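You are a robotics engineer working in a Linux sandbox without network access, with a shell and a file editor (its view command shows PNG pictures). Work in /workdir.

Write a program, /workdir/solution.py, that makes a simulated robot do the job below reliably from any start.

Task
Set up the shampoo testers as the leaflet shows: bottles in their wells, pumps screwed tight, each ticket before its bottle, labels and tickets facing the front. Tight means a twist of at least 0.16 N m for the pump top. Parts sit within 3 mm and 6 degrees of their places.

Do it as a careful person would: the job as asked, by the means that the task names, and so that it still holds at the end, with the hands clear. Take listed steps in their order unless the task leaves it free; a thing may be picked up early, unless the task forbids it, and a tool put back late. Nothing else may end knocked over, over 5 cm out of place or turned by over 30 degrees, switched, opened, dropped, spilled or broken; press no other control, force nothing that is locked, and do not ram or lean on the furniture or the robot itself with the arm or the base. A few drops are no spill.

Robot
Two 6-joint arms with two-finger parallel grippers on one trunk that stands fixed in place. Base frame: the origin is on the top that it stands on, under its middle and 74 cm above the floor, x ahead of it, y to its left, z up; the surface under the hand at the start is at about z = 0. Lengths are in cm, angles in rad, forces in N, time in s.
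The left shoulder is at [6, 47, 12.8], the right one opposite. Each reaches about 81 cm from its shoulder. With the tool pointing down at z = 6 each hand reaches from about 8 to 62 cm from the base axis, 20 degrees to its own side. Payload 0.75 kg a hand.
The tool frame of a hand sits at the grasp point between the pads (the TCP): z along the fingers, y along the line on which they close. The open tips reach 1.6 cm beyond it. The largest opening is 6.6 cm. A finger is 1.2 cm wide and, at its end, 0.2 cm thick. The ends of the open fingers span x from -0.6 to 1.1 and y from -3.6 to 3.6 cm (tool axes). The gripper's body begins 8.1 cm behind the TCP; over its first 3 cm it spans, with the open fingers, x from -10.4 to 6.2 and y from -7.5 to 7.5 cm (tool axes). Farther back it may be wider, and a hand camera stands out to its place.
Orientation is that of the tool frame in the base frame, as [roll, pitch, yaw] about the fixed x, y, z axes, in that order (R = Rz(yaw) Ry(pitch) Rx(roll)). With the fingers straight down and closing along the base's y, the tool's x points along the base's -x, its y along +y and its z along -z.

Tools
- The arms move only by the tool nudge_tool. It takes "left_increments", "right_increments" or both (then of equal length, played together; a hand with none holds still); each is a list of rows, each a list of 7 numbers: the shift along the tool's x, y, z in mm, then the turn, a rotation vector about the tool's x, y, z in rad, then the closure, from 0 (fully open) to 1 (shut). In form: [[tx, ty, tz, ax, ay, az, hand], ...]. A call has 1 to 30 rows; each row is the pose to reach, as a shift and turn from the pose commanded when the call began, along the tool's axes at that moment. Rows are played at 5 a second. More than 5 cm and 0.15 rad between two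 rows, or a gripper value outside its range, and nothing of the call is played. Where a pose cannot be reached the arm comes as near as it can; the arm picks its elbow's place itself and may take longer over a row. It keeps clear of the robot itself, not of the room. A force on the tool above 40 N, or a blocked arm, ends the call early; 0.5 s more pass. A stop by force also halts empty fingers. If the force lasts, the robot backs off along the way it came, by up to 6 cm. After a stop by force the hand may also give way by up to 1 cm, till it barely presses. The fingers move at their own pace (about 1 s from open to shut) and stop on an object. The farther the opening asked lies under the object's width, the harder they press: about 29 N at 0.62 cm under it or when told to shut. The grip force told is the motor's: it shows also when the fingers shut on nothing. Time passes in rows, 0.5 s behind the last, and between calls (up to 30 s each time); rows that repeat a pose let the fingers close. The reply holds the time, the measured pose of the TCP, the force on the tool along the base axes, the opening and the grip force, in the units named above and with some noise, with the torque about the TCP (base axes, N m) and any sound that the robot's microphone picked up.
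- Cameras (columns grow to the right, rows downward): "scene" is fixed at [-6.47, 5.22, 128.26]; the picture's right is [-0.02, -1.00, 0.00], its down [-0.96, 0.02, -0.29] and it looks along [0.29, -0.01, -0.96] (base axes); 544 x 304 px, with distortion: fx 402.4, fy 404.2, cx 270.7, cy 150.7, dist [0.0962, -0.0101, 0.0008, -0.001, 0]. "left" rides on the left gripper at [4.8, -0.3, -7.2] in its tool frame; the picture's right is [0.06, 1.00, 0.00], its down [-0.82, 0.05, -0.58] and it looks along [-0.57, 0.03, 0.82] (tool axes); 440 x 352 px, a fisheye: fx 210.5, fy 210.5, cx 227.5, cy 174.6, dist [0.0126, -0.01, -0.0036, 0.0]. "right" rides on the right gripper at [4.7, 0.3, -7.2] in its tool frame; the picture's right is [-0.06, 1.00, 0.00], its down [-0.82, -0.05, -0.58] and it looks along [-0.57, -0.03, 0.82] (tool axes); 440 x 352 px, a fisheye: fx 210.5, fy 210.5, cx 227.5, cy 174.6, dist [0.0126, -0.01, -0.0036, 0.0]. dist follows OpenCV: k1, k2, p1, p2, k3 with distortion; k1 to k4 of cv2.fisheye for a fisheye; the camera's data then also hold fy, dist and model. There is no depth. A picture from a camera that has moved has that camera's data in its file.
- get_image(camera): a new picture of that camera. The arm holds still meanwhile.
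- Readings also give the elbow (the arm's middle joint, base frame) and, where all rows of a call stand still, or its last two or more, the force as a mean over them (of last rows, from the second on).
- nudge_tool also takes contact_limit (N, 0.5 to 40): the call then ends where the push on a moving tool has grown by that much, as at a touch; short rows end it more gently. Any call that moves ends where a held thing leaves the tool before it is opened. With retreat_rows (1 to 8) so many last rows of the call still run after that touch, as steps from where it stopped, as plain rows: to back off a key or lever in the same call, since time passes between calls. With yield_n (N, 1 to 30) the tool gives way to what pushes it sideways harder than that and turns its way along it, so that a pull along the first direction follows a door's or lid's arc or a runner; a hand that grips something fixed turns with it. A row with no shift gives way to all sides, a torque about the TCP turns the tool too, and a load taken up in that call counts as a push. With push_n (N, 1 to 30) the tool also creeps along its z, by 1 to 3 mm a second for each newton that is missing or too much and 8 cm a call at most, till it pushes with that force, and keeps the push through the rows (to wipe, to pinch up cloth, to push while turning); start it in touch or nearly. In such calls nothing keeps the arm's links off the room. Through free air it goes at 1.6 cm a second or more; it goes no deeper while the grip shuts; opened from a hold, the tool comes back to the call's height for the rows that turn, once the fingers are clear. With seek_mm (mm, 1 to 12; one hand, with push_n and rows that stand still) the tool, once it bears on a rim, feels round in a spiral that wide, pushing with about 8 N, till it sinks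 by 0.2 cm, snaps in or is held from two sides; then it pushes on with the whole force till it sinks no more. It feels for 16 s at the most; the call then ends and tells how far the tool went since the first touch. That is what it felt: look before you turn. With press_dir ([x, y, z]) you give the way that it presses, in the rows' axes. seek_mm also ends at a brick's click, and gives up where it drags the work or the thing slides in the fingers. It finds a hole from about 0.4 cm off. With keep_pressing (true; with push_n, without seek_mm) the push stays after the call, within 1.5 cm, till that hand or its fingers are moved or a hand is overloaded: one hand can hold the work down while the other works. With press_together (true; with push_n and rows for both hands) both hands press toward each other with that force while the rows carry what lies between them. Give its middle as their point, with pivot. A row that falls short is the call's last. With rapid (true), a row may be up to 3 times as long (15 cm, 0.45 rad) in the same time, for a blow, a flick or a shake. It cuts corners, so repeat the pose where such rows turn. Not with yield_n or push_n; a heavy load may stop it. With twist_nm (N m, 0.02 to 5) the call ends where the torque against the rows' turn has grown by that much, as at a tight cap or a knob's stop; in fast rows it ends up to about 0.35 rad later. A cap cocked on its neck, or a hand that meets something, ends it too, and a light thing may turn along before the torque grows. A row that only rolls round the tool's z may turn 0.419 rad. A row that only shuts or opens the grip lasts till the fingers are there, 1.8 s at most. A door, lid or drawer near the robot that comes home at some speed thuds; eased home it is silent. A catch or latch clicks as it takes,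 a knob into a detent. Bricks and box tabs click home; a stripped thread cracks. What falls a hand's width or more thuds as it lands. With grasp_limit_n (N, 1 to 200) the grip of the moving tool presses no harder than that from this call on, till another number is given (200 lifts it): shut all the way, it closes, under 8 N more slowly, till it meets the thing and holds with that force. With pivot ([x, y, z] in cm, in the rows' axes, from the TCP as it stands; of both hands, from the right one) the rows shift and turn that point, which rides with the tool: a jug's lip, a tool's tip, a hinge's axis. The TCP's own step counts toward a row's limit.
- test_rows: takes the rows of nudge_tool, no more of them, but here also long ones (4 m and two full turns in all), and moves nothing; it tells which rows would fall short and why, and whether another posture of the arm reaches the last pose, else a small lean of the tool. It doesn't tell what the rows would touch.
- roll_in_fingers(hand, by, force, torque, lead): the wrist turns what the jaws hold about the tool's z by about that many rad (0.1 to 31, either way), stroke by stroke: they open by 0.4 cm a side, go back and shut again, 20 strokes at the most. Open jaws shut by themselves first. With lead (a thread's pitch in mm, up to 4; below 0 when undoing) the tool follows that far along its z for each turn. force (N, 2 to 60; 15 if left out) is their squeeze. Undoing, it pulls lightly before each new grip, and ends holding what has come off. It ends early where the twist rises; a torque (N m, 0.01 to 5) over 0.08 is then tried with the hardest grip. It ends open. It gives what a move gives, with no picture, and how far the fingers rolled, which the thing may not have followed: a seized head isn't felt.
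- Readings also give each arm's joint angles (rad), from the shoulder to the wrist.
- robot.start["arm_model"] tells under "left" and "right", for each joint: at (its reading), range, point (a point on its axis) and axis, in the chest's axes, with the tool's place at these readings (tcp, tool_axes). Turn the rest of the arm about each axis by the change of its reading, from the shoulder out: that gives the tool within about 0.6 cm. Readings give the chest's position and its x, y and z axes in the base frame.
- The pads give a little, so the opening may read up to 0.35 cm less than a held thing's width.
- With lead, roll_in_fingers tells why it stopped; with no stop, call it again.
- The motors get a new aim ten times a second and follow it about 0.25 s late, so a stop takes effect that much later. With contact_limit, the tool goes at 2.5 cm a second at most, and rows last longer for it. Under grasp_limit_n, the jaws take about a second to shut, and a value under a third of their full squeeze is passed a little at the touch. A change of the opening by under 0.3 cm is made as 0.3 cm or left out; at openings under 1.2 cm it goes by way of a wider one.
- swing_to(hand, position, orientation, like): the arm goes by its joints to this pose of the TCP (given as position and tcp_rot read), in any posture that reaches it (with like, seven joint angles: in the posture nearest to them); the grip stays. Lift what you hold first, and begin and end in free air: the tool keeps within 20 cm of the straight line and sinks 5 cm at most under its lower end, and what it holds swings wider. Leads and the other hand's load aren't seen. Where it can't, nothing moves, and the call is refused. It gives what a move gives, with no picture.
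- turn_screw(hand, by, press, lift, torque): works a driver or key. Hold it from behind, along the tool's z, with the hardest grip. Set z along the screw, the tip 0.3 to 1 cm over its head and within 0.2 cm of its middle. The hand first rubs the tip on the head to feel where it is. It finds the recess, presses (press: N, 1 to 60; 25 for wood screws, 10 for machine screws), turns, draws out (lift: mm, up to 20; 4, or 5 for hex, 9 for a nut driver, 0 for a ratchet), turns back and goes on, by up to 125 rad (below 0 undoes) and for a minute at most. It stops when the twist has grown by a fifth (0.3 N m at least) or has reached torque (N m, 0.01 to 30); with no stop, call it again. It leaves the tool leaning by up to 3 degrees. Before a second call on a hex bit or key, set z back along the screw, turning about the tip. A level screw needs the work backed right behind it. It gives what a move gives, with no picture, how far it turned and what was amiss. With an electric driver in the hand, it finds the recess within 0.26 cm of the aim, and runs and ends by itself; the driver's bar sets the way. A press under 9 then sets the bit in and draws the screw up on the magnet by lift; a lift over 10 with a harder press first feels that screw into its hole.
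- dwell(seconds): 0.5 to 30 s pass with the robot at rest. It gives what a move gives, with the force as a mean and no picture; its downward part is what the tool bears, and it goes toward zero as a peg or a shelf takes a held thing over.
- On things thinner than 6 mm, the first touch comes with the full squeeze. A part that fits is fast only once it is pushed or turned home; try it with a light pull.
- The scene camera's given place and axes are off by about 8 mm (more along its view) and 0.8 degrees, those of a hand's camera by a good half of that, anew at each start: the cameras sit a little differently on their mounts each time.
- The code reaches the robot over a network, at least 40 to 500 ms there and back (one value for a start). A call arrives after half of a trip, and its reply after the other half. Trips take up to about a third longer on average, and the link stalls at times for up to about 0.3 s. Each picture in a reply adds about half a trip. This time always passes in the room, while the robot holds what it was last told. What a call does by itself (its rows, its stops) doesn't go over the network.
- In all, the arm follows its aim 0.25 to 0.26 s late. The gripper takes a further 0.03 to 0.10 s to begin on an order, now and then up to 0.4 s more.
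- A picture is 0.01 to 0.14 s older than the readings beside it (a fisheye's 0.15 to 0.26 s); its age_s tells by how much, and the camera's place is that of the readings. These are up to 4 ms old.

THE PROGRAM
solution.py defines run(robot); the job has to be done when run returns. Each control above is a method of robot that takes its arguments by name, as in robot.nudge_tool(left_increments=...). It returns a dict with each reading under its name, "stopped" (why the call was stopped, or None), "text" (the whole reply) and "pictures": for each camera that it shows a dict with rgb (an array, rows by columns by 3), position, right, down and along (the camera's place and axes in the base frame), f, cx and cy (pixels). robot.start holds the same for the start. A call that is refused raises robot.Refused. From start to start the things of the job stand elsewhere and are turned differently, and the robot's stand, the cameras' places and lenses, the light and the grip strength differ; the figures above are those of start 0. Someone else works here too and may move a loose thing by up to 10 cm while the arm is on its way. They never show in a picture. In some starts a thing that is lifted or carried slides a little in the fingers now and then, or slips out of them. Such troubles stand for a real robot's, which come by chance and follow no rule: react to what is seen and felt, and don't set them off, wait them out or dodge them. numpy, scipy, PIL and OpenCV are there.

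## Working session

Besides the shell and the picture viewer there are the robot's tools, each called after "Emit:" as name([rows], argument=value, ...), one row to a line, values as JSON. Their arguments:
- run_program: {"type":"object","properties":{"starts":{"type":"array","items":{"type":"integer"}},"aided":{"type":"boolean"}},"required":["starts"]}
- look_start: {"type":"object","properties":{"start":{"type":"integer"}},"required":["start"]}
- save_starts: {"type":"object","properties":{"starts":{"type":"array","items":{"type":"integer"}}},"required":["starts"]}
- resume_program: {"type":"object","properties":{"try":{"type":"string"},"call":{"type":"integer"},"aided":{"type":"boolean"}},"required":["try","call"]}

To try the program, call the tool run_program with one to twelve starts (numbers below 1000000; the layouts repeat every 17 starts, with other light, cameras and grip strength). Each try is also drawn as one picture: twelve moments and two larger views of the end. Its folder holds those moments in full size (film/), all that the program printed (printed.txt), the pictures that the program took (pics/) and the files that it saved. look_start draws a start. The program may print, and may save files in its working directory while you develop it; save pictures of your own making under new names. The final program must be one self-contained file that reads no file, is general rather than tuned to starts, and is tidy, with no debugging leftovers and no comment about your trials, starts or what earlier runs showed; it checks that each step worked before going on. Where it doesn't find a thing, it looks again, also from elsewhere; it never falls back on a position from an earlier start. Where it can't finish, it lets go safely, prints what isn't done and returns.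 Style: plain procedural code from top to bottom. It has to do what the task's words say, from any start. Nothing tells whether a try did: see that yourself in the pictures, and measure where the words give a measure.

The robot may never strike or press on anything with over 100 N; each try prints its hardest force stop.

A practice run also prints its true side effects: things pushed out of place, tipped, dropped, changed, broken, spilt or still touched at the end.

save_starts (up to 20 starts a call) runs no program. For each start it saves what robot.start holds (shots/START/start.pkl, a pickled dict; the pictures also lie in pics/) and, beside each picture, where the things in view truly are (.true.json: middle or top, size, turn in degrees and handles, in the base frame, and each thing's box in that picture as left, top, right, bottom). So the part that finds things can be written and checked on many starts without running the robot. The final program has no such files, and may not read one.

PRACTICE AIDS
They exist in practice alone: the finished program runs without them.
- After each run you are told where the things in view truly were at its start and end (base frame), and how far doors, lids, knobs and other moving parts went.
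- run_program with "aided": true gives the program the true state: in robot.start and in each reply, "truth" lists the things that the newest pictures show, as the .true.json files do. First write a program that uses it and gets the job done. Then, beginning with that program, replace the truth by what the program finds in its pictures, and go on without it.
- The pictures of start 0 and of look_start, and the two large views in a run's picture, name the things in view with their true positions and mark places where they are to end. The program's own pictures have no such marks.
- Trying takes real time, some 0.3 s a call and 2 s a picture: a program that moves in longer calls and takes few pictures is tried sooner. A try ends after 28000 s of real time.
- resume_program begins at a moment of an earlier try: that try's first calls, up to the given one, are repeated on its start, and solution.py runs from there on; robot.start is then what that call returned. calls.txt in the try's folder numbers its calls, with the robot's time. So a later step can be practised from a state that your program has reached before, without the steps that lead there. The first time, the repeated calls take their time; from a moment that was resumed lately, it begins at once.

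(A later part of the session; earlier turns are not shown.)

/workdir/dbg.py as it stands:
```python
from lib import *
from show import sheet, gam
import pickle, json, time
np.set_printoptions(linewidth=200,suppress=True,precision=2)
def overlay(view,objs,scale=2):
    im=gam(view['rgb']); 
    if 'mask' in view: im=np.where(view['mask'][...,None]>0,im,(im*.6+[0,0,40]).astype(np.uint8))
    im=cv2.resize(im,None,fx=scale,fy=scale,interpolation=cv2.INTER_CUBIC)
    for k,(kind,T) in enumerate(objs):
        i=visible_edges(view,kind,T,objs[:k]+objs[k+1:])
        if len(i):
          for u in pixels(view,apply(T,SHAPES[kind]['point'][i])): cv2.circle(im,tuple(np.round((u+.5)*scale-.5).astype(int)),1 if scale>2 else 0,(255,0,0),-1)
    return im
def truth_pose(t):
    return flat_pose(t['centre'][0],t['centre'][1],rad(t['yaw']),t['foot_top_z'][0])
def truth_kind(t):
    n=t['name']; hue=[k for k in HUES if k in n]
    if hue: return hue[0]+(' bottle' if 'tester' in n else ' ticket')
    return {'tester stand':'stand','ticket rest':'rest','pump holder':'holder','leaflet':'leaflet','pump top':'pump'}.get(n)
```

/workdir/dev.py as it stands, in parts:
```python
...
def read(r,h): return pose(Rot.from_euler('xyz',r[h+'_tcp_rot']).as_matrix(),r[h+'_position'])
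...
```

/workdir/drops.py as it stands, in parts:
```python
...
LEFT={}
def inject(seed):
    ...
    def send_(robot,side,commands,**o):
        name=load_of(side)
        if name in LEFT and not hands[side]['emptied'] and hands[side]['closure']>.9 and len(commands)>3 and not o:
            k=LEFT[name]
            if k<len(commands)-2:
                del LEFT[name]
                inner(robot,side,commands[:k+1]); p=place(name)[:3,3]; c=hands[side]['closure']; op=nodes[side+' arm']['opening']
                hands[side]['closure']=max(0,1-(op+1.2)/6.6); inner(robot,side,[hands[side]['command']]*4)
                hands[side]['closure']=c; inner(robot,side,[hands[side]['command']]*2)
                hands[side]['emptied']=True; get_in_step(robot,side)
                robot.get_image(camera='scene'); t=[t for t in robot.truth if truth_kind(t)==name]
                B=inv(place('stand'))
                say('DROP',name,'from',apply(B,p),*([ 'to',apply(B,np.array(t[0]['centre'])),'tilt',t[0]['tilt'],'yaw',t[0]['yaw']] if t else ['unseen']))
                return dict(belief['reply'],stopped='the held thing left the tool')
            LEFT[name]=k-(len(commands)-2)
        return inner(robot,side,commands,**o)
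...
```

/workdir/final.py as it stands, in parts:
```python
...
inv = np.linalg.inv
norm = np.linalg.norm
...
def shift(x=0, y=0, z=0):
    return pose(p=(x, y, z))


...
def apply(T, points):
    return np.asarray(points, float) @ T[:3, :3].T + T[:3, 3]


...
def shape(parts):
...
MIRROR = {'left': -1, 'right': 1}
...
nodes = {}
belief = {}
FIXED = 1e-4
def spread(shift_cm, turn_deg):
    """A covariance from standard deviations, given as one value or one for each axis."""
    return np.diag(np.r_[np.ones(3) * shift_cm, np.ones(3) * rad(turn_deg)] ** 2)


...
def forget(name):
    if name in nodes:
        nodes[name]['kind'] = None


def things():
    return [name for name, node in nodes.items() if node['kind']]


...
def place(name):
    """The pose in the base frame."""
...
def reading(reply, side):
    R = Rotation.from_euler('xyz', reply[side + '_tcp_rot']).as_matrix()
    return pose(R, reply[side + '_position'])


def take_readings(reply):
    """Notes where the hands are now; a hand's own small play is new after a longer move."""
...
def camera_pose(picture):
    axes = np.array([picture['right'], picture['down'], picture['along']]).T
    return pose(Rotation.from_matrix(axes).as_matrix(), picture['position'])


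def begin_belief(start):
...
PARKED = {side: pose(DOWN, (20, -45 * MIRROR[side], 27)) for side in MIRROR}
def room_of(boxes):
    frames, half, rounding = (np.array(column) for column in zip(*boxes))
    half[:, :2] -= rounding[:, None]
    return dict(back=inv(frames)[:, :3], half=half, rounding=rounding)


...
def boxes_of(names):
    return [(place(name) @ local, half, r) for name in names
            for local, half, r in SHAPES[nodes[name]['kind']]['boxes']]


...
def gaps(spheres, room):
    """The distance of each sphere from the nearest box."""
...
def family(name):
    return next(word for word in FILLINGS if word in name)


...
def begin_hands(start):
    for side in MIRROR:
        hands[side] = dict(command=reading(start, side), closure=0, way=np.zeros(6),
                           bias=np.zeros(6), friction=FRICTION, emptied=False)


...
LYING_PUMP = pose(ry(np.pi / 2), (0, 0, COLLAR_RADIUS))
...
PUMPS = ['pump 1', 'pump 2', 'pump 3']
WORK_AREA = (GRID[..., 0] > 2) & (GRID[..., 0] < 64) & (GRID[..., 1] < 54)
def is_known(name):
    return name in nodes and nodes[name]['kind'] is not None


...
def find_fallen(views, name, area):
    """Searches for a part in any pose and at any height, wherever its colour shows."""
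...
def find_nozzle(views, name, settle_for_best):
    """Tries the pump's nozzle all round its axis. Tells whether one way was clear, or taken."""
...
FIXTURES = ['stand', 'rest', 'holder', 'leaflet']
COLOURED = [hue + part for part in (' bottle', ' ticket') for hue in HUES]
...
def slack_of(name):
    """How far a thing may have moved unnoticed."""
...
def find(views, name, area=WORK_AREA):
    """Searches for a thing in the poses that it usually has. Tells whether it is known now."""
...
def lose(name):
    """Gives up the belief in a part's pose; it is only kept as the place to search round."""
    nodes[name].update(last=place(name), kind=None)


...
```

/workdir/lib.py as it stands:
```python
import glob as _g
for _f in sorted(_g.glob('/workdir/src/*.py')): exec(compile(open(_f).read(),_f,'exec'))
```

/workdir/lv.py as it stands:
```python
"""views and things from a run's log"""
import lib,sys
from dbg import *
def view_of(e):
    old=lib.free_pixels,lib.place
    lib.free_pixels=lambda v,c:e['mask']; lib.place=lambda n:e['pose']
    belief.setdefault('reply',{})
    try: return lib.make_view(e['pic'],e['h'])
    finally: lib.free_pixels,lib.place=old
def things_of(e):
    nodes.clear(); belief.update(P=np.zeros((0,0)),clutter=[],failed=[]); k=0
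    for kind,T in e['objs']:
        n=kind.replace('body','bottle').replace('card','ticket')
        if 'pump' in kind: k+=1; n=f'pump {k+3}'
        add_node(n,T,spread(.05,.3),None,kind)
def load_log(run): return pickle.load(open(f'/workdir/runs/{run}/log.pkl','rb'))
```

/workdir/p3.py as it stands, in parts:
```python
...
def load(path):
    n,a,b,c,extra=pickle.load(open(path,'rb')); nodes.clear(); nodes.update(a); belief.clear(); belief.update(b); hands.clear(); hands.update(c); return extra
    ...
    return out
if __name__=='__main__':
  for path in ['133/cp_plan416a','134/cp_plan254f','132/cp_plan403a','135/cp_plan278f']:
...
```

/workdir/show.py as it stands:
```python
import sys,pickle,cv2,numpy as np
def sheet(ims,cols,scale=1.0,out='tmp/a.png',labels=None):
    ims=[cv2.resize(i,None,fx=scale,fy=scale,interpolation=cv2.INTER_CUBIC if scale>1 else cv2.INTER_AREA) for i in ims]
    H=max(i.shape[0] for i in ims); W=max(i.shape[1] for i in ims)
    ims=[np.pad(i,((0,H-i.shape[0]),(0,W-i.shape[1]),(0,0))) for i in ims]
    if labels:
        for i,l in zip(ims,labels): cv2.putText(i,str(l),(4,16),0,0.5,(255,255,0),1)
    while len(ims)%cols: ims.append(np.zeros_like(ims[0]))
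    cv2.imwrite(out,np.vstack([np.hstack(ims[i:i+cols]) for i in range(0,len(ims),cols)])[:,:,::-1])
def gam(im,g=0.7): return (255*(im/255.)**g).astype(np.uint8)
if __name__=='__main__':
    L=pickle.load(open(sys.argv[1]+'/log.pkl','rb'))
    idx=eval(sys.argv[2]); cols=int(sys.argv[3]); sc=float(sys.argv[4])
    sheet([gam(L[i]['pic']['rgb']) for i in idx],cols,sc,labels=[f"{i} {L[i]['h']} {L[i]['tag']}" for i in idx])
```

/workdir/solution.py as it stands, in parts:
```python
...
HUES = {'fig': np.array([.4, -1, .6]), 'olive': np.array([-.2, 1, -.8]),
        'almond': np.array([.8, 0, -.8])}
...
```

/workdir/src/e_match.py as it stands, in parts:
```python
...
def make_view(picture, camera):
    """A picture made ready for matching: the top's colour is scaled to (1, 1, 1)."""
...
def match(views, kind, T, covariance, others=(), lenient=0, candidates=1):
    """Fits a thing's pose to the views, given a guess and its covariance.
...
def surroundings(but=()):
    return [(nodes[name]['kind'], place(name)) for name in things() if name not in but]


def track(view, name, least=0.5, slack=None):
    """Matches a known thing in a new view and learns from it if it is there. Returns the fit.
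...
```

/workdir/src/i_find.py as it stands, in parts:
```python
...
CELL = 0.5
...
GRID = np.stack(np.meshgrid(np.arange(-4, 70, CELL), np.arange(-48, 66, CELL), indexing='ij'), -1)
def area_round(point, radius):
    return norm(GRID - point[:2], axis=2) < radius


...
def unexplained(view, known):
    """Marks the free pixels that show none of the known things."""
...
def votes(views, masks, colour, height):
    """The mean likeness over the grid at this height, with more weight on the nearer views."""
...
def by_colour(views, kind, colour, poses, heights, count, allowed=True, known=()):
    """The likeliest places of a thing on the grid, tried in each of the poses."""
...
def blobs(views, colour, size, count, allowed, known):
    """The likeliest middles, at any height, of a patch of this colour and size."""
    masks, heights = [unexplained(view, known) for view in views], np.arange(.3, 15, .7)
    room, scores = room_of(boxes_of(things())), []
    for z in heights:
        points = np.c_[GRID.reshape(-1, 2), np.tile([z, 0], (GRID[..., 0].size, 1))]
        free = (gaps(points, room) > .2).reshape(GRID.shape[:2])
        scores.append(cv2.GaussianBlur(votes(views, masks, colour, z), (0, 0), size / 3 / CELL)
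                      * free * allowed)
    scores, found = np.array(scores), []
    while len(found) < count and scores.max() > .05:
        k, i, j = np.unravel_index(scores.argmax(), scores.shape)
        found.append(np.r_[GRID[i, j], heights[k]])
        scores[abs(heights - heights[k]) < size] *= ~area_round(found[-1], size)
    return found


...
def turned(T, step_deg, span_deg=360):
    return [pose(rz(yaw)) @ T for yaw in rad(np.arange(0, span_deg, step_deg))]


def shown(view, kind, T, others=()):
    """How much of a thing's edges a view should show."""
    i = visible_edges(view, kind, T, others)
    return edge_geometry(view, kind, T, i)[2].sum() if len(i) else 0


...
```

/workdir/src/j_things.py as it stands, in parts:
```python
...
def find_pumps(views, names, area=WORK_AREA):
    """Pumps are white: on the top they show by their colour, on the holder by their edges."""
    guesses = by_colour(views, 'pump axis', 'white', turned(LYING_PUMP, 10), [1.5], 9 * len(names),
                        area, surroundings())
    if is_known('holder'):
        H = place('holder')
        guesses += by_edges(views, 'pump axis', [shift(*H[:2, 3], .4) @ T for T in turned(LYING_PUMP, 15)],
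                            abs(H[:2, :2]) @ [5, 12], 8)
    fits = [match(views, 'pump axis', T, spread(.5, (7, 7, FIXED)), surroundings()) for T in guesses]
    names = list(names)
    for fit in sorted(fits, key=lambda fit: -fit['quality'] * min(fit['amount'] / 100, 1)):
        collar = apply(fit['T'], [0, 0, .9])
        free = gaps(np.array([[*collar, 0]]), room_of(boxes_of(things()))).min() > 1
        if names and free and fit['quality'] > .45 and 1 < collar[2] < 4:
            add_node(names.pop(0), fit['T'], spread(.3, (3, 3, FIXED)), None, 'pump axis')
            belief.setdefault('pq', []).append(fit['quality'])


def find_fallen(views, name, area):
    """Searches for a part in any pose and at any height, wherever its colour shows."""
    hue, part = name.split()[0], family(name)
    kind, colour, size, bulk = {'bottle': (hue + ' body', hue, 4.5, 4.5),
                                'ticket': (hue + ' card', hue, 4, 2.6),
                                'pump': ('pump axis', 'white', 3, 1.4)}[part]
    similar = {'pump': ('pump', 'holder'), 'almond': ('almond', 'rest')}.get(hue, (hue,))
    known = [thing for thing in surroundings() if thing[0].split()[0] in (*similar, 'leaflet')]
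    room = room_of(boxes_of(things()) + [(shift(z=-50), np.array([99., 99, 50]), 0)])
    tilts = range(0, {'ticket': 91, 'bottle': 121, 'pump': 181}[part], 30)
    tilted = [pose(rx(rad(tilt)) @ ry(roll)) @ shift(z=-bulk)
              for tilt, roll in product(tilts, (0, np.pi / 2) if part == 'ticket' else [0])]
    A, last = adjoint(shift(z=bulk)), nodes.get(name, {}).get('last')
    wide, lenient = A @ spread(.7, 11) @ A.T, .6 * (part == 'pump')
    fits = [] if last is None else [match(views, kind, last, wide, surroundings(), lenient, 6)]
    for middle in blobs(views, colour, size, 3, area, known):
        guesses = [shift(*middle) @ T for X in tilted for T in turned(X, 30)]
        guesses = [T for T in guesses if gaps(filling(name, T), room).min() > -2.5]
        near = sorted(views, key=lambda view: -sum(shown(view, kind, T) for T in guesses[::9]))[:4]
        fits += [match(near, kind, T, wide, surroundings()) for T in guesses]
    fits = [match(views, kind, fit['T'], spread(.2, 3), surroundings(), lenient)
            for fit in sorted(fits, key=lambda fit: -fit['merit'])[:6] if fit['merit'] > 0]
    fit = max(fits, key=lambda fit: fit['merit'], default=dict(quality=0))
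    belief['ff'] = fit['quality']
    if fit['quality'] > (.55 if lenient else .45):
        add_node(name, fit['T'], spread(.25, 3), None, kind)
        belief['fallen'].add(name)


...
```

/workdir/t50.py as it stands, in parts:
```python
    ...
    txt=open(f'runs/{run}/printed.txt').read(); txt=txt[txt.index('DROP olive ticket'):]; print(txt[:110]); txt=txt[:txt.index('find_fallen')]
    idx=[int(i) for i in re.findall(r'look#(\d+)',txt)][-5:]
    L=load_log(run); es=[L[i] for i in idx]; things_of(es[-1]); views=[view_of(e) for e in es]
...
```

```bash
cd /workdir && cat > rp.py <<'E'
"""dev: replays an unaided run's pictures offline (readings rebuilt from the cameras' places)"""
import lib,glob,os,json,pickle,cv2
from dbg import *
def begin(run,start):
    st=pickle.load(open(f'shots/{start}/start.pkl','rb')); lib.begin_belief(st); lib.begin_hands(st)
    R['mount']={s:inv(reading(st,s))@camera_pose(st['pictures'][s]) for s in MIRROR}; R['st']=st
    R['files']={int(os.path.basename(f).split('_')[0]):f for f in glob.glob(f'runs/{run}/pics/*.png') if '/000_' not in f}
    R['scene']=st['pictures']['scene']
R={}
def view(n,opening=6.6):
    f=R['files'][n]; cam=f[:-4].split('_')[-1]; j=f[:-4]+'.json'
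    pic=dict(json.load(open(j))) if os.path.exists(j) else dict(R['scene']); pic['rgb']=cv2.imread(f)[...,::-1].copy()
    reply=dict(R['st'])
    for s in MIRROR:
        T=camera_pose(pic)@inv(R['mount'][s]) if s==cam else PARKED[s]
        reply[s+'_position']=T[:3,3]; reply[s+'_tcp_rot']=Rotation.from_matrix(T[:3,:3]).as_euler('xyz'); reply[s+'_opening']=opening if s==cam else 6.6
    take_readings(reply); return make_view(pic,cam)
def numbers(a,b): return sorted(n for n in R['files'] if a<=n<=b)
E
cat > t51.py <<'E'
from rp import *
begin('061_start150',150)
views=[view(n) for n in numbers(1,59)]
for name in FIXTURES+COLOURED: print(name,find(views,name),end='; ')
views+=[view(n) for n in numbers(60,75)]
find(views,PUMPS[0]); print([(p,place(p)[:3,3],place(p)[:3,2]) for p in PUMPS if is_known(p)],belief['pq'])
for n in numbers(76,121):
    v=view(n); track(v,'stand',.65)
    print(n,[(p,round(track(v,p,.5,slack_of(p))['quality'],2)) for p in PUMPS if is_known(p) and shown(v,'pump axis',place(p))>20]); views.append(v)
for p in PUMPS: print(p,find_nozzle(views,p,True),place(p)[:3,3],place(p)[:3,2])
pickle.dump((nodes,belief,hands),open('tmp/s150.pkl','wb'))
E
python t51.py
```

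```text
stand True; rest True; holder True; leaflet True; fig bottle True; olive bottle True; almond bottle True; fig ticket True; olive ticket True; almond ticket True; [('pump 1', array([ 50.79, -33.53,   1.66]), array([-0.76, -0.65,  0.  ])), ('pump 2', array([ 19.48, -24.27,   1.58]), array([ 0.26,  0.97, -0.04])), ('pump 3', array([ 14.71, -16.15,   1.76]), array([-0.41,  0.91, -0.04]))] [np.float64(0.7636855679517193), np.float64(0.7530688698989679), np.float64(0.749326382124666)]
79 []
84 []
88 []
91 [('pump 2', np.float64(0.77)), ('pump 3', np.float64(0.66))]
95 [('pump 2', np.float64(0.83)), ('pump 3', np.float64(0.8))]
99 [('pump 2', np.float64(0.75)), ('pump 3', np.float64(0.78))]
102 [('pump 1', np.float64(0.7)), ('pump 2', np.float64(0.85)), ('pump 3', np.float64(0.93))]
107 [('pump 2', np.float64(0.93)), ('pump 3', np.float64(0.77))]
111 [('pump 1', np.float64(0.83)), ('pump 2', np.float64(0.62))]
114 [('pump 1', np.float64(0.78)), ('pump 2', np.float64(0.76))]
118 [('pump 1', np.float64(0.58)), ('pump 2', np.float64(0.87)), ('pump 3', np.float64(0.83))]
121 [('pump 2', np.float64(0.89)), ('pump 3', np.float64(0.77))]
pump 1 True [ 50.8  -33.53   1.59] [-0.76 -0.65 -0.01]
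pump 2 True [ 19.43 -24.24   1.57] [ 0.27  0.96 -0.01]
pump 3 True [ 14.58 -16.     1.54] [-0.42  0.91 -0.01]
```

```bash
cd /workdir && cat > t52.py <<'E'
from rp import *
begin('061_start150',150)
a,b,c=pickle.load(open('tmp/s150.pkl','rb')); nodes.clear(); nodes.update(a); belief.update(b)
name='pump 2'; T0=place(name); lose(name); nodes[name]['last']=shift(z=3)@T0
def get(lo,hi):
    out=[]
    for n in numbers(lo,hi):
        v=view(n,1.5 if 'right' in R['files'][n] else 6.6)
        if shown(v,'stand',place('stand'))>60: track(v,'stand',.65)
        out.append(v)
    return out
for lo,hi in ((146,161),(166,220)):
    views=get(lo,hi); area=WORK_AREA&area_round(T0[:3,3],20) if lo==146 else WORK_AREA
    f=match(views,'pump axis',T0,spread(1,(15,15,FIXED)),surroundings(),0,6); print('near old pose',f['quality'],f['amount'],f['T'][:3,3],f['T'][:3,2]); T=f['T']
    print('gap',gaps(np.array([[*apply(T,[0,0,.9]),0]]),room_of(boxes_of(things()))).min())
    known=[t for t in surroundings() if t[0].split()[0] in ('pump','holder','leaflet')]
    print('blobs',blobs(views,'white',3,3,area,known))
    lib.find_fallen(views,name,area); print('ff',belief['ff'],is_known(name) and place(name)[:3,2:].T); forget(name)
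    print('guesses',[(G[:2,3],G[:2,2]) for G in by_colour(views,'pump axis','white',turned(LYING_PUMP,10),[1.5],9,area,surroundings())])
    find(views,name,area); print('find',is_known(name) and place(name)[:3,2:].T); forget(name)
    if lo==146: sheet([overlay(v,surroundings()+[('pump axis',T)],1.3) for v in views],3,1)
E
python t52.py
```

```text
near old pose 0.8415965833391496 173.54732468857802 [ 18.36 -23.82   1.47] [ 0.64  0.77 -0.02]
gap 0.763386211760191
blobs [array([  2.5, -30. ,   8.7]), array([  5. , -24.5,  14.3]), array([  5.5, -30.5,   9.4])]
ff 0.8570509393480471 [[  0.63   0.77  -0.01]
 [ 18.37 -23.82   1.48]]
guesses [(array([ 18.5, -23.5]), array([0.64, 0.77])), (array([ 19. , -21.5]), array([-0., -1.])), (array([ 20., -22.]), array([-0.77, -0.64])), (array([ 19.5, -23.5]), array([0., 1.])), (array([ 18. , -22.5]), array([1., 0.])), (array([ 20. , -23.5]), array([-0.64,  0.77])), (array([ 18.5, -21.5]), array([ 0.64, -0.77])), (array([ 20. , -22.5]), array([-1.,  0.])), (array([ 18., -25.]), array([-0.5 , -0.87]))]
find False
near old pose 0.8369909153644076 250.00748050838578 [ 18.38 -23.84   1.5 ] [ 0.63  0.77 -0.02]
gap 0.7453838015701143
blobs [array([52.5, 53.5, 14.3]), array([59. , 53.5, 14.3]), array([55. , 53.5,  6.6])]
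ff 0.8584007702075702 [[  0.63   0.77  -0.02]
 [ 18.37 -23.83   1.5 ]]
guesses [(array([ 18.5, -23.5]), array([0.64, 0.77])), (array([ 19. , -21.5]), array([-0., -1.])), (array([ 19.5, -23.5]), array([0., 1.])), (array([ 20., -22.]), array([-0.77, -0.64])), (array([ 18. , -22.5]), array([1., 0.])), (array([ 20. , -23.5]), array([-0.64,  0.77])), (array([ 20. , -22.5]), array([-1.,  0.])), (array([ 18.5, -21.5]), array([ 0.64, -0.77])), (array([56.5, 53.5]), array([0., 1.]))]
find False
```

View /workdir/tmp/a.png

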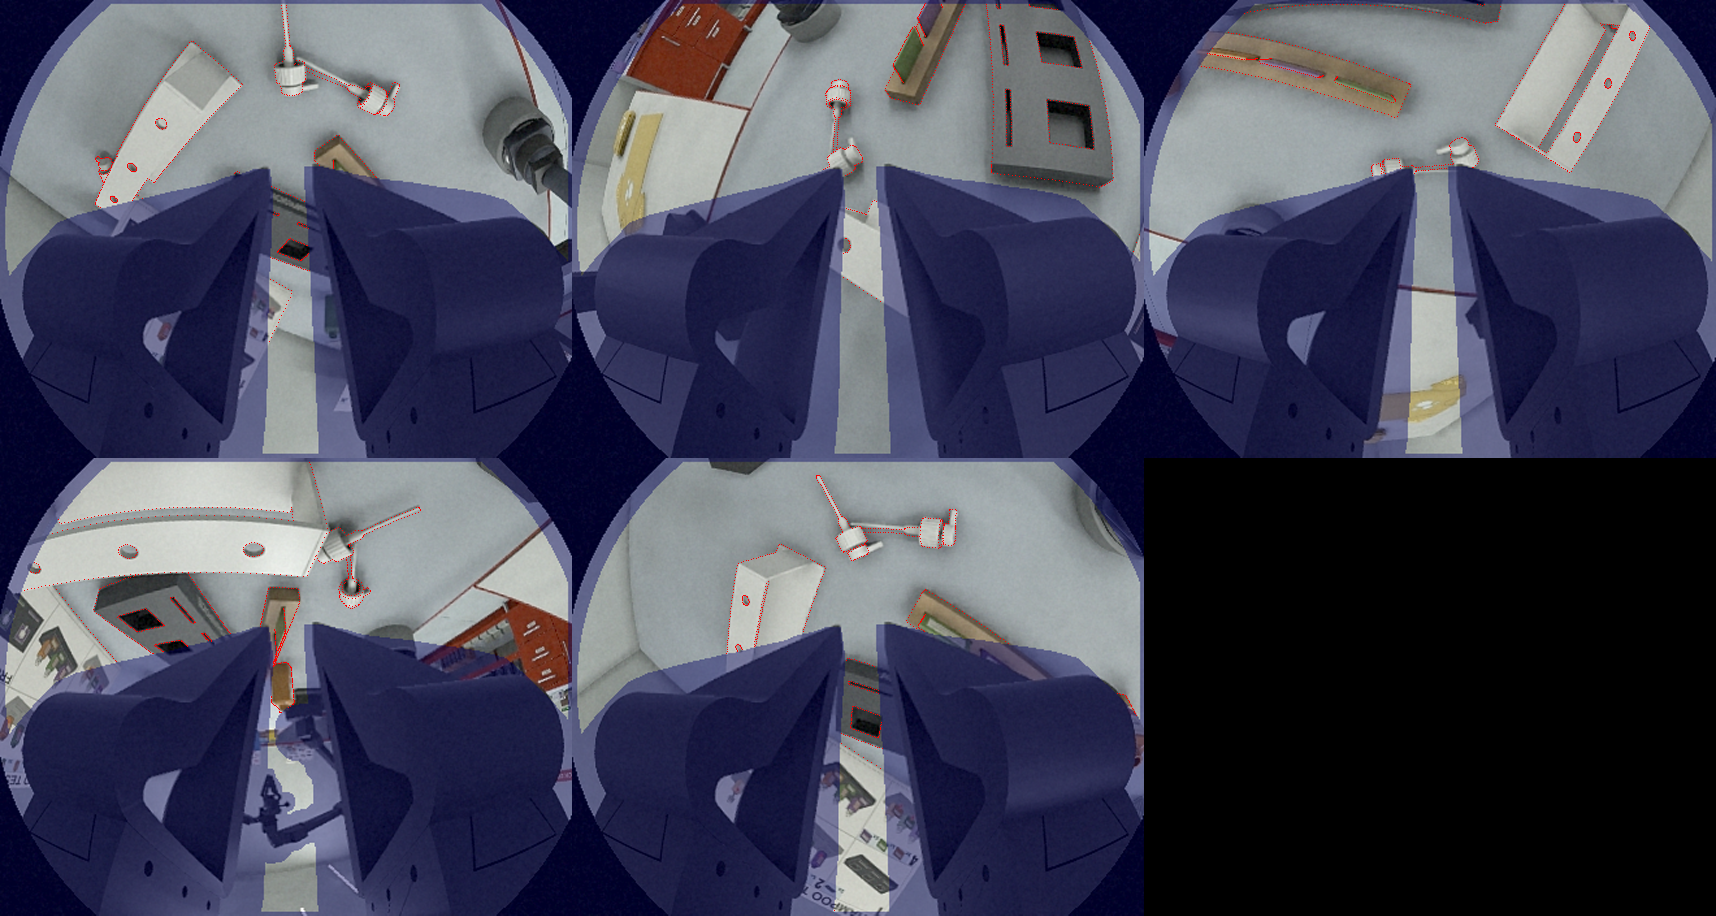

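```bash
cd /workdir && cat > t53.py <<'E'
"""blob benchmark on the logged drops"""
from lv import *
import sys,pickle,re,glob,os
def blobs2(views, colour, size, count, allowed, known, near=True, dog=True, least=.05):
    masks, heights = [unexplained(view, known) for view in views], np.arange(.3, 15, .7)
    room, scores = room_of(boxes_of(things()) + [(shift(z=-50), np.array([99., 99, 50]), 0)]), []
    for z in heights:
        points = np.c_[GRID.reshape(-1, 2), np.tile([z, 0], (GRID[..., 0].size, 1))]
        gap = gaps(points, room).reshape(GRID.shape[:2])
        layer = votes(views, masks, colour, z)
        s = cv2.GaussianBlur(layer, (0, 0), size / 3 / CELL) - dog*cv2.GaussianBlur(layer, (0, 0), size / CELL)
        scores.append(s * (gap > .2) * ((gap < size + 1)|(not near)) * allowed)
    scores, found = np.array(scores), []
    while len(found) < count and scores.max() > least:
        k, i, j = np.unravel_index(scores.argmax(), scores.shape)
        found.append(np.r_[GRID[i, j], heights[k],scores.max()])
        scores[abs(heights - heights[k]) < size] *= ~area_round(found[-1], size)
    return found
def report(tag,views,name,true,area):
    hue,part=name.split()[0],family(name); colour,size={'bottle':(hue,4.5),'ticket':(hue,4),'pump':('white',3)}[part]
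    similar={'pump':('pump','holder'),'almond':('almond','rest')}.get(hue,(hue,)); known=[t for t in surroundings() if t[0].split()[0] in (*similar,'leaflet')]
    out=[]
    for near,dog in ((0,0),(1,0),(1,1)):
        B=blobs2(views,colour,size,3,area,known,near,dog,.02); d=[norm(b[:3]-true) for b in B]+[99]; k=int(np.argmin(d)); out.append(f"{k}:{d[k]:.1f}({B[k][3] if B else 0:.2f})")
    print(tag,name,*out,flush=True)
if __name__=='__main__':
  for path in sorted(glob.glob('runs/05[789]_start*/printed.txt')):
    run=path.split('/')[1]; txt=open(path).read(); L=load_log(run)
    for m in re.finditer(r'DROP (\w+ \w+) from \[.*?\] to \[(.*?)\]',txt):
        rest=txt[m.end():]; rest=rest[:rest.index('find_fallen')]; idx=[int(i) for i in re.findall(r'look#(\d+)',rest)][-5:]
        if not idx: continue
        es=[L[i] for i in idx]; things_of(es[-1]); views=[view_of(e) for e in es]; true=apply(place('stand'),np.array(m[2].split(),float))
        report(run[-3:],views,m[1],true,WORK_AREA&area_round(true,24))
E
cat > t54.py <<'E'
from rp import *
import t53
begin('061_start150',150)
a,b,c=pickle.load(open('tmp/s150.pkl','rb')); nodes.clear(); nodes.update(a); belief.update(b)
name='pump 2'; T0=place(name); lose(name)
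for lo,hi in ((146,161),(166,220),(225,278)):
    views=[]
    for n in numbers(lo,hi):
        v=view(n,1.5 if 'right' in R['files'][n] else 6.6)
        if shown(v,'stand',place('stand'))>60: track(v,'stand',.65)
        views.append(v)
    t53.report(lo,views,name,np.array([19.2,-22.8,1.5]),WORK_AREA&area_round(T0[:3,3],20) if lo==146 else WORK_AREA)
E
python t54.py & python t53.py; wait
```

```text
146 pump 2 2:17.6(0.77) 0:0.5(0.65) 0:0.5(0.49)
125 almond bottle 0:2.1(0.77) 0:0.6(0.73) 0:0.6(0.50)
125 fig ticket 0:1.3(0.48) 0:1.3(0.48) 0:1.3(0.38)
166 pump 2 0:84.2(0.96) 1:0.9(0.68) 0:0.9(0.50)
125 olive ticket 0:2.2(0.28) 0:2.2(0.28) 0:2.2(0.21)
125 almond ticket 0:0.1(0.87) 0:0.1(0.87) 0:0.1(0.64)
225 pump 2 2:84.0(0.86) 1:1.0(0.63) 0:1.0(0.46)
126 olive bottle 0:2.1(0.83) 0:2.1(0.83) 1:2.0(0.52)
126 fig ticket 0:1.8(0.27) 0:1.8(0.27) 1:1.9(0.20)
126 olive ticket 0:3.1(0.06) 0:3.1(0.06) 0:3.1(0.06)
126 almond ticket 1:1.1(0.82) 0:1.1(0.82) 0:1.1(0.62)
127 fig bottle 0:1.1(0.82) 0:1.1(0.82) 0:2.0(0.55)
127 fig ticket 0:1.4(0.22) 0:1.4(0.22) 0:1.8(0.17)
127 olive ticket 0:2.0(0.29) 0:2.0(0.29) 0:2.0(0.22)
127 almond ticket 0:0.4(0.85) 0:0.4(0.85) 0:0.4(0.63)
128 olive bottle 0:2.8(0.75) 1:4.3(0.34) 1:1.0(0.38)
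128 fig ticket 0:1.3(0.30) 0:1.3(0.30) 0:1.3(0.23)
128 olive ticket 0:1.0(0.58) 0:1.0(0.58) 0:1.0(0.44)
128 almond ticket 2:22.5(0.51) 0:1.4(0.48) 0:1.4(0.36)
129 olive bottle 0:1.5(0.79) 0:1.5(0.79) 0:2.0(0.54)
129 fig ticket 0:1.4(0.12) 0:1.4(0.12) 0:1.4(0.10)
129 olive ticket 0:0.9(0.49) 0:0.9(0.49) 0:0.9(0.38)
129 almond ticket 0:2.7(0.28) 0:2.7(0.28) 0:2.7(0.22)
130 fig bottle 0:0.8(0.71) 0:0.8(0.71) 0:2.0(0.50)
130 fig ticket 0:99.0(0.00) 0:99.0(0.00) 0:99.0(0.00)
130 olive ticket 0:2.2(0.23) 0:2.2(0.23) 0:2.2(0.18)
130 almond ticket 0:0.5(0.88) 0:0.5(0.88) 0:0.5(0.65)
131 fig bottle 0:1.5(0.71) 0:1.5(0.71) 0:2.0(0.49)
131 fig ticket 0:0.8(0.26) 0:0.8(0.26) 0:1.5(0.20)
131 olive ticket 0:1.6(0.45) 0:1.6(0.45) 0:1.6(0.35)
132 almond bottle 0:2.1(0.77) 0:0.5(0.73) 0:0.5(0.48)
132 olive ticket 0:1.2(0.27) 0:1.2(0.27) 0:1.2(0.21)
132 almond ticket 0:0.4(0.75) 0:0.4(0.75) 0:0.4(0.56)
133 fig bottle 1:2.3(0.57) 0:0.7(0.62) 0:0.7(0.40)
133 fig ticket 0:0.8(0.31) 0:0.8(0.31) 0:0.8(0.25)
133 almond ticket 0:0.6(0.89) 0:0.6(0.89) 0:0.6(0.65)
134 fig bottle 1:2.3(0.61) 1:2.3(0.61) 1:2.3(0.41)
134 fig ticket 0:0.9(0.60) 0:0.9(0.60) 0:0.9(0.46)
134 almond ticket 2:17.9(0.23) 0:1.5(0.18) 0:1.5(0.15)
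135 olive bottle 0:2.7(0.73) 0:0.7(0.55) 1:0.7(0.35)
135 fig ticket 0:1.4(0.48) 0:1.4(0.48) 0:1.4(0.37)
135 olive ticket 0:1.2(0.44) 0:1.2(0.44) 0:1.2(0.35)
136 fig bottle 1:2.0(0.42) 1:2.0(0.42) 1:2.0(0.25)
136 olive ticket 0:1.5(0.35) 0:1.5(0.35) 0:1.5(0.27)
136 almond ticket 0:1.6(0.81) 0:1.6(0.81) 0:1.6(0.61)
137 olive bottle 0:2.7(0.75) 0:0.9(0.64) 1:0.9(0.40)
137 olive ticket 0:1.6(0.38) 0:1.6(0.38) 0:1.6(0.30)
137 almond ticket 1:2.0(0.37) 0:2.0(0.37) 0:2.0(0.30)
138 fig bottle 1:2.7(0.39) 1:2.7(0.39) 1:2.7(0.23)
138 fig ticket 0:0.9(0.80) 0:0.9(0.80) 0:0.8(0.58)
138 olive ticket 0:0.9(0.16) 0:0.9(0.16) 0:0.9(0.12)
139 fig bottle 0:1.7(0.87) 0:1.7(0.87) 0:2.1(0.53)
139 fig ticket 1:17.9(0.69) 2:17.4(0.61) 1:17.6(0.38)
139 olive ticket 0:1.3(0.49) 0:1.3(0.49) 0:1.3(0.38)
140 fig bottle 1:2.2(0.61) 1:2.2(0.61) 1:2.2(0.41)
140 olive ticket 0:2.2(0.18) 0:2.2(0.18) 0:2.2(0.13)
140 almond ticket 0:1.3(0.53) 0:1.3(0.53) 0:1.3(0.41)
141 almond bottle 1:2.1(0.74) 1:2.1(0.74) 1:1.9(0.49)
141 olive ticket 1:1.3(0.16) 1:1.3(0.16) 1:2.1(0.13)
141 almond ticket 0:0.1(0.86) 0:0.1(0.86) 0:0.1(0.63)
```

```bash
cd /workdir && cp -r src tmp/src_ctx12b_v2 && python - <<'E'
p='src/i_find.py'; s=open(p).read()
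a=s.index('def blobs'); b=s.index('    scores, found = np.array(scores), []')
s=s[:a]+'''def room_with_top():
    return room_of(boxes_of(things()) + [(shift(z=-50), np.array([99., 99, 50]), 0)])


def blobs(views, colour, size, count, allowed, known):
    """The likeliest middles of a patch of this colour and size that rests on or against something."""
    masks, heights = [unexplained(view, known) for view in views], np.arange(.3, 15, .7)
    room, scores = room_with_top(), []
    for z in heights:
        points = np.c_[GRID.reshape(-1, 2), np.tile([z, 0], (GRID[..., 0].size, 1))]
        gap, layer = gaps(points, room).reshape(GRID.shape[:2]), votes(views, masks, colour, z)
        middle, round_it = (cv2.GaussianBlur(layer, (0, 0), blur / CELL) for blur in (size / 3, size))
        scores.append((middle - round_it) * (gap > .2) * (gap < size + 1) * allowed)
'''+s[b:]
s=s.replace('scores.max() > .05:','scores.max() > .04:')
open(p,'w').write(s)
p='src/j_things.py'; s=open(p).read()
s=s.replace("""    room = room_of(boxes_of(things()) + [(shift(z=-50), np.array([99., 99, 50]), 0)])
    tilts = range(0, {'ticket': 91, 'bottle': 121, 'pump': 181}[part], 30)
""","""    room, tilts = room_with_top(), range(0, {'ticket': 91, 'bottle': 121, 'pump': 181}[part], 30)
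""")
s=s.replace("""        free = gaps(np.array([[*collar, 0]]), room_of(boxes_of(things()))).min() > 1
        if names and free and fit['quality'] > .45 and 1 < collar[2] < 4:
""","""        gap = gaps(np.array([[*collar, 0]]), room_of(boxes_of(things())))[0]
        if names and gap > .3 and fit['quality'] > (.45 if gap > 1 else .7) and 1 < collar[2] < 4:
""")
open(p,'w').write(s)
E
python t52.py 2>&1 | grep -E "^(ff|find|blobs| \[)" | cut -c1-150
cat >> drops.py <<'E'
def full(pumps=2,bottles=0,tickets=0):
    def f(robot):
        rng=inject(int(abs(robot.start['left_position'][0])*100))
        for p in rng.permutation(PUMPS)[:pumps]: LEFT[str(p)]=int(rng.integers(2,22))
        for hue in rng.permutation(list(HUES))[:bottles]: LEFT[hue+' bottle']=int(rng.integers(4,14))
        for hue in rng.permutation(list(HUES))[:tickets]: LEFT[hue+' ticket']=int(rng.integers(3,10))
        lib.run(robot)
    return f
E
python - <<'E'
p='/workdir/drops.py'; s=open(p).read()
s=s.replace("t=[t for t in robot.truth if truth_kind(t)==name]","t=sorted([t for t in robot.truth if truth_kind(t)==('pump' if 'pump' in name else name) and all(norm(place(o)[:2,3]-t['centre'][:2])>3 for o in things() if 'pump' in o and o!=name and 'pump' in name)],key=lambda t:norm(p[:2]-t['centre'][:2]))")
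open(p,'w').write(s)
E
cat tmp/sol_full.py; printf "import sys; sys.path.insert(0,'/workdir')\nimport harness, lib, drops\ndef run(robot):\n    harness.main(robot, drops.full(2))\n" > solution.py
```

```text
blobs [array([ 19.5, -22.5,   1.7]), array([ 18.5, -22. ,   5.2]), array([ 25.5, -24. ,  10.8])]
ff 0.8890539823544681 [[  0.64   0.77  -0.01]
 [ 18.37 -23.82   1.47]]
find [[  0.64   0.77  -0.02]
 [ 18.36 -23.83   1.48]]
blobs [array([ 19. , -23. ,   2.4]), array([47. , 24.5,  7.3]), array([55.5, 53.5,  3.8])]
ff 0.8662757385785748 [[  0.63   0.77  -0.02]
 [ 18.37 -23.84   1.5 ]]
find [[  0.63   0.77  -0.02]
 [ 18.38 -23.83   1.5 ]]
import sys; sys.path.insert(0,'/workdir')
import harness, lib
def run(robot):
    harness.main(robot, lib.run)
```

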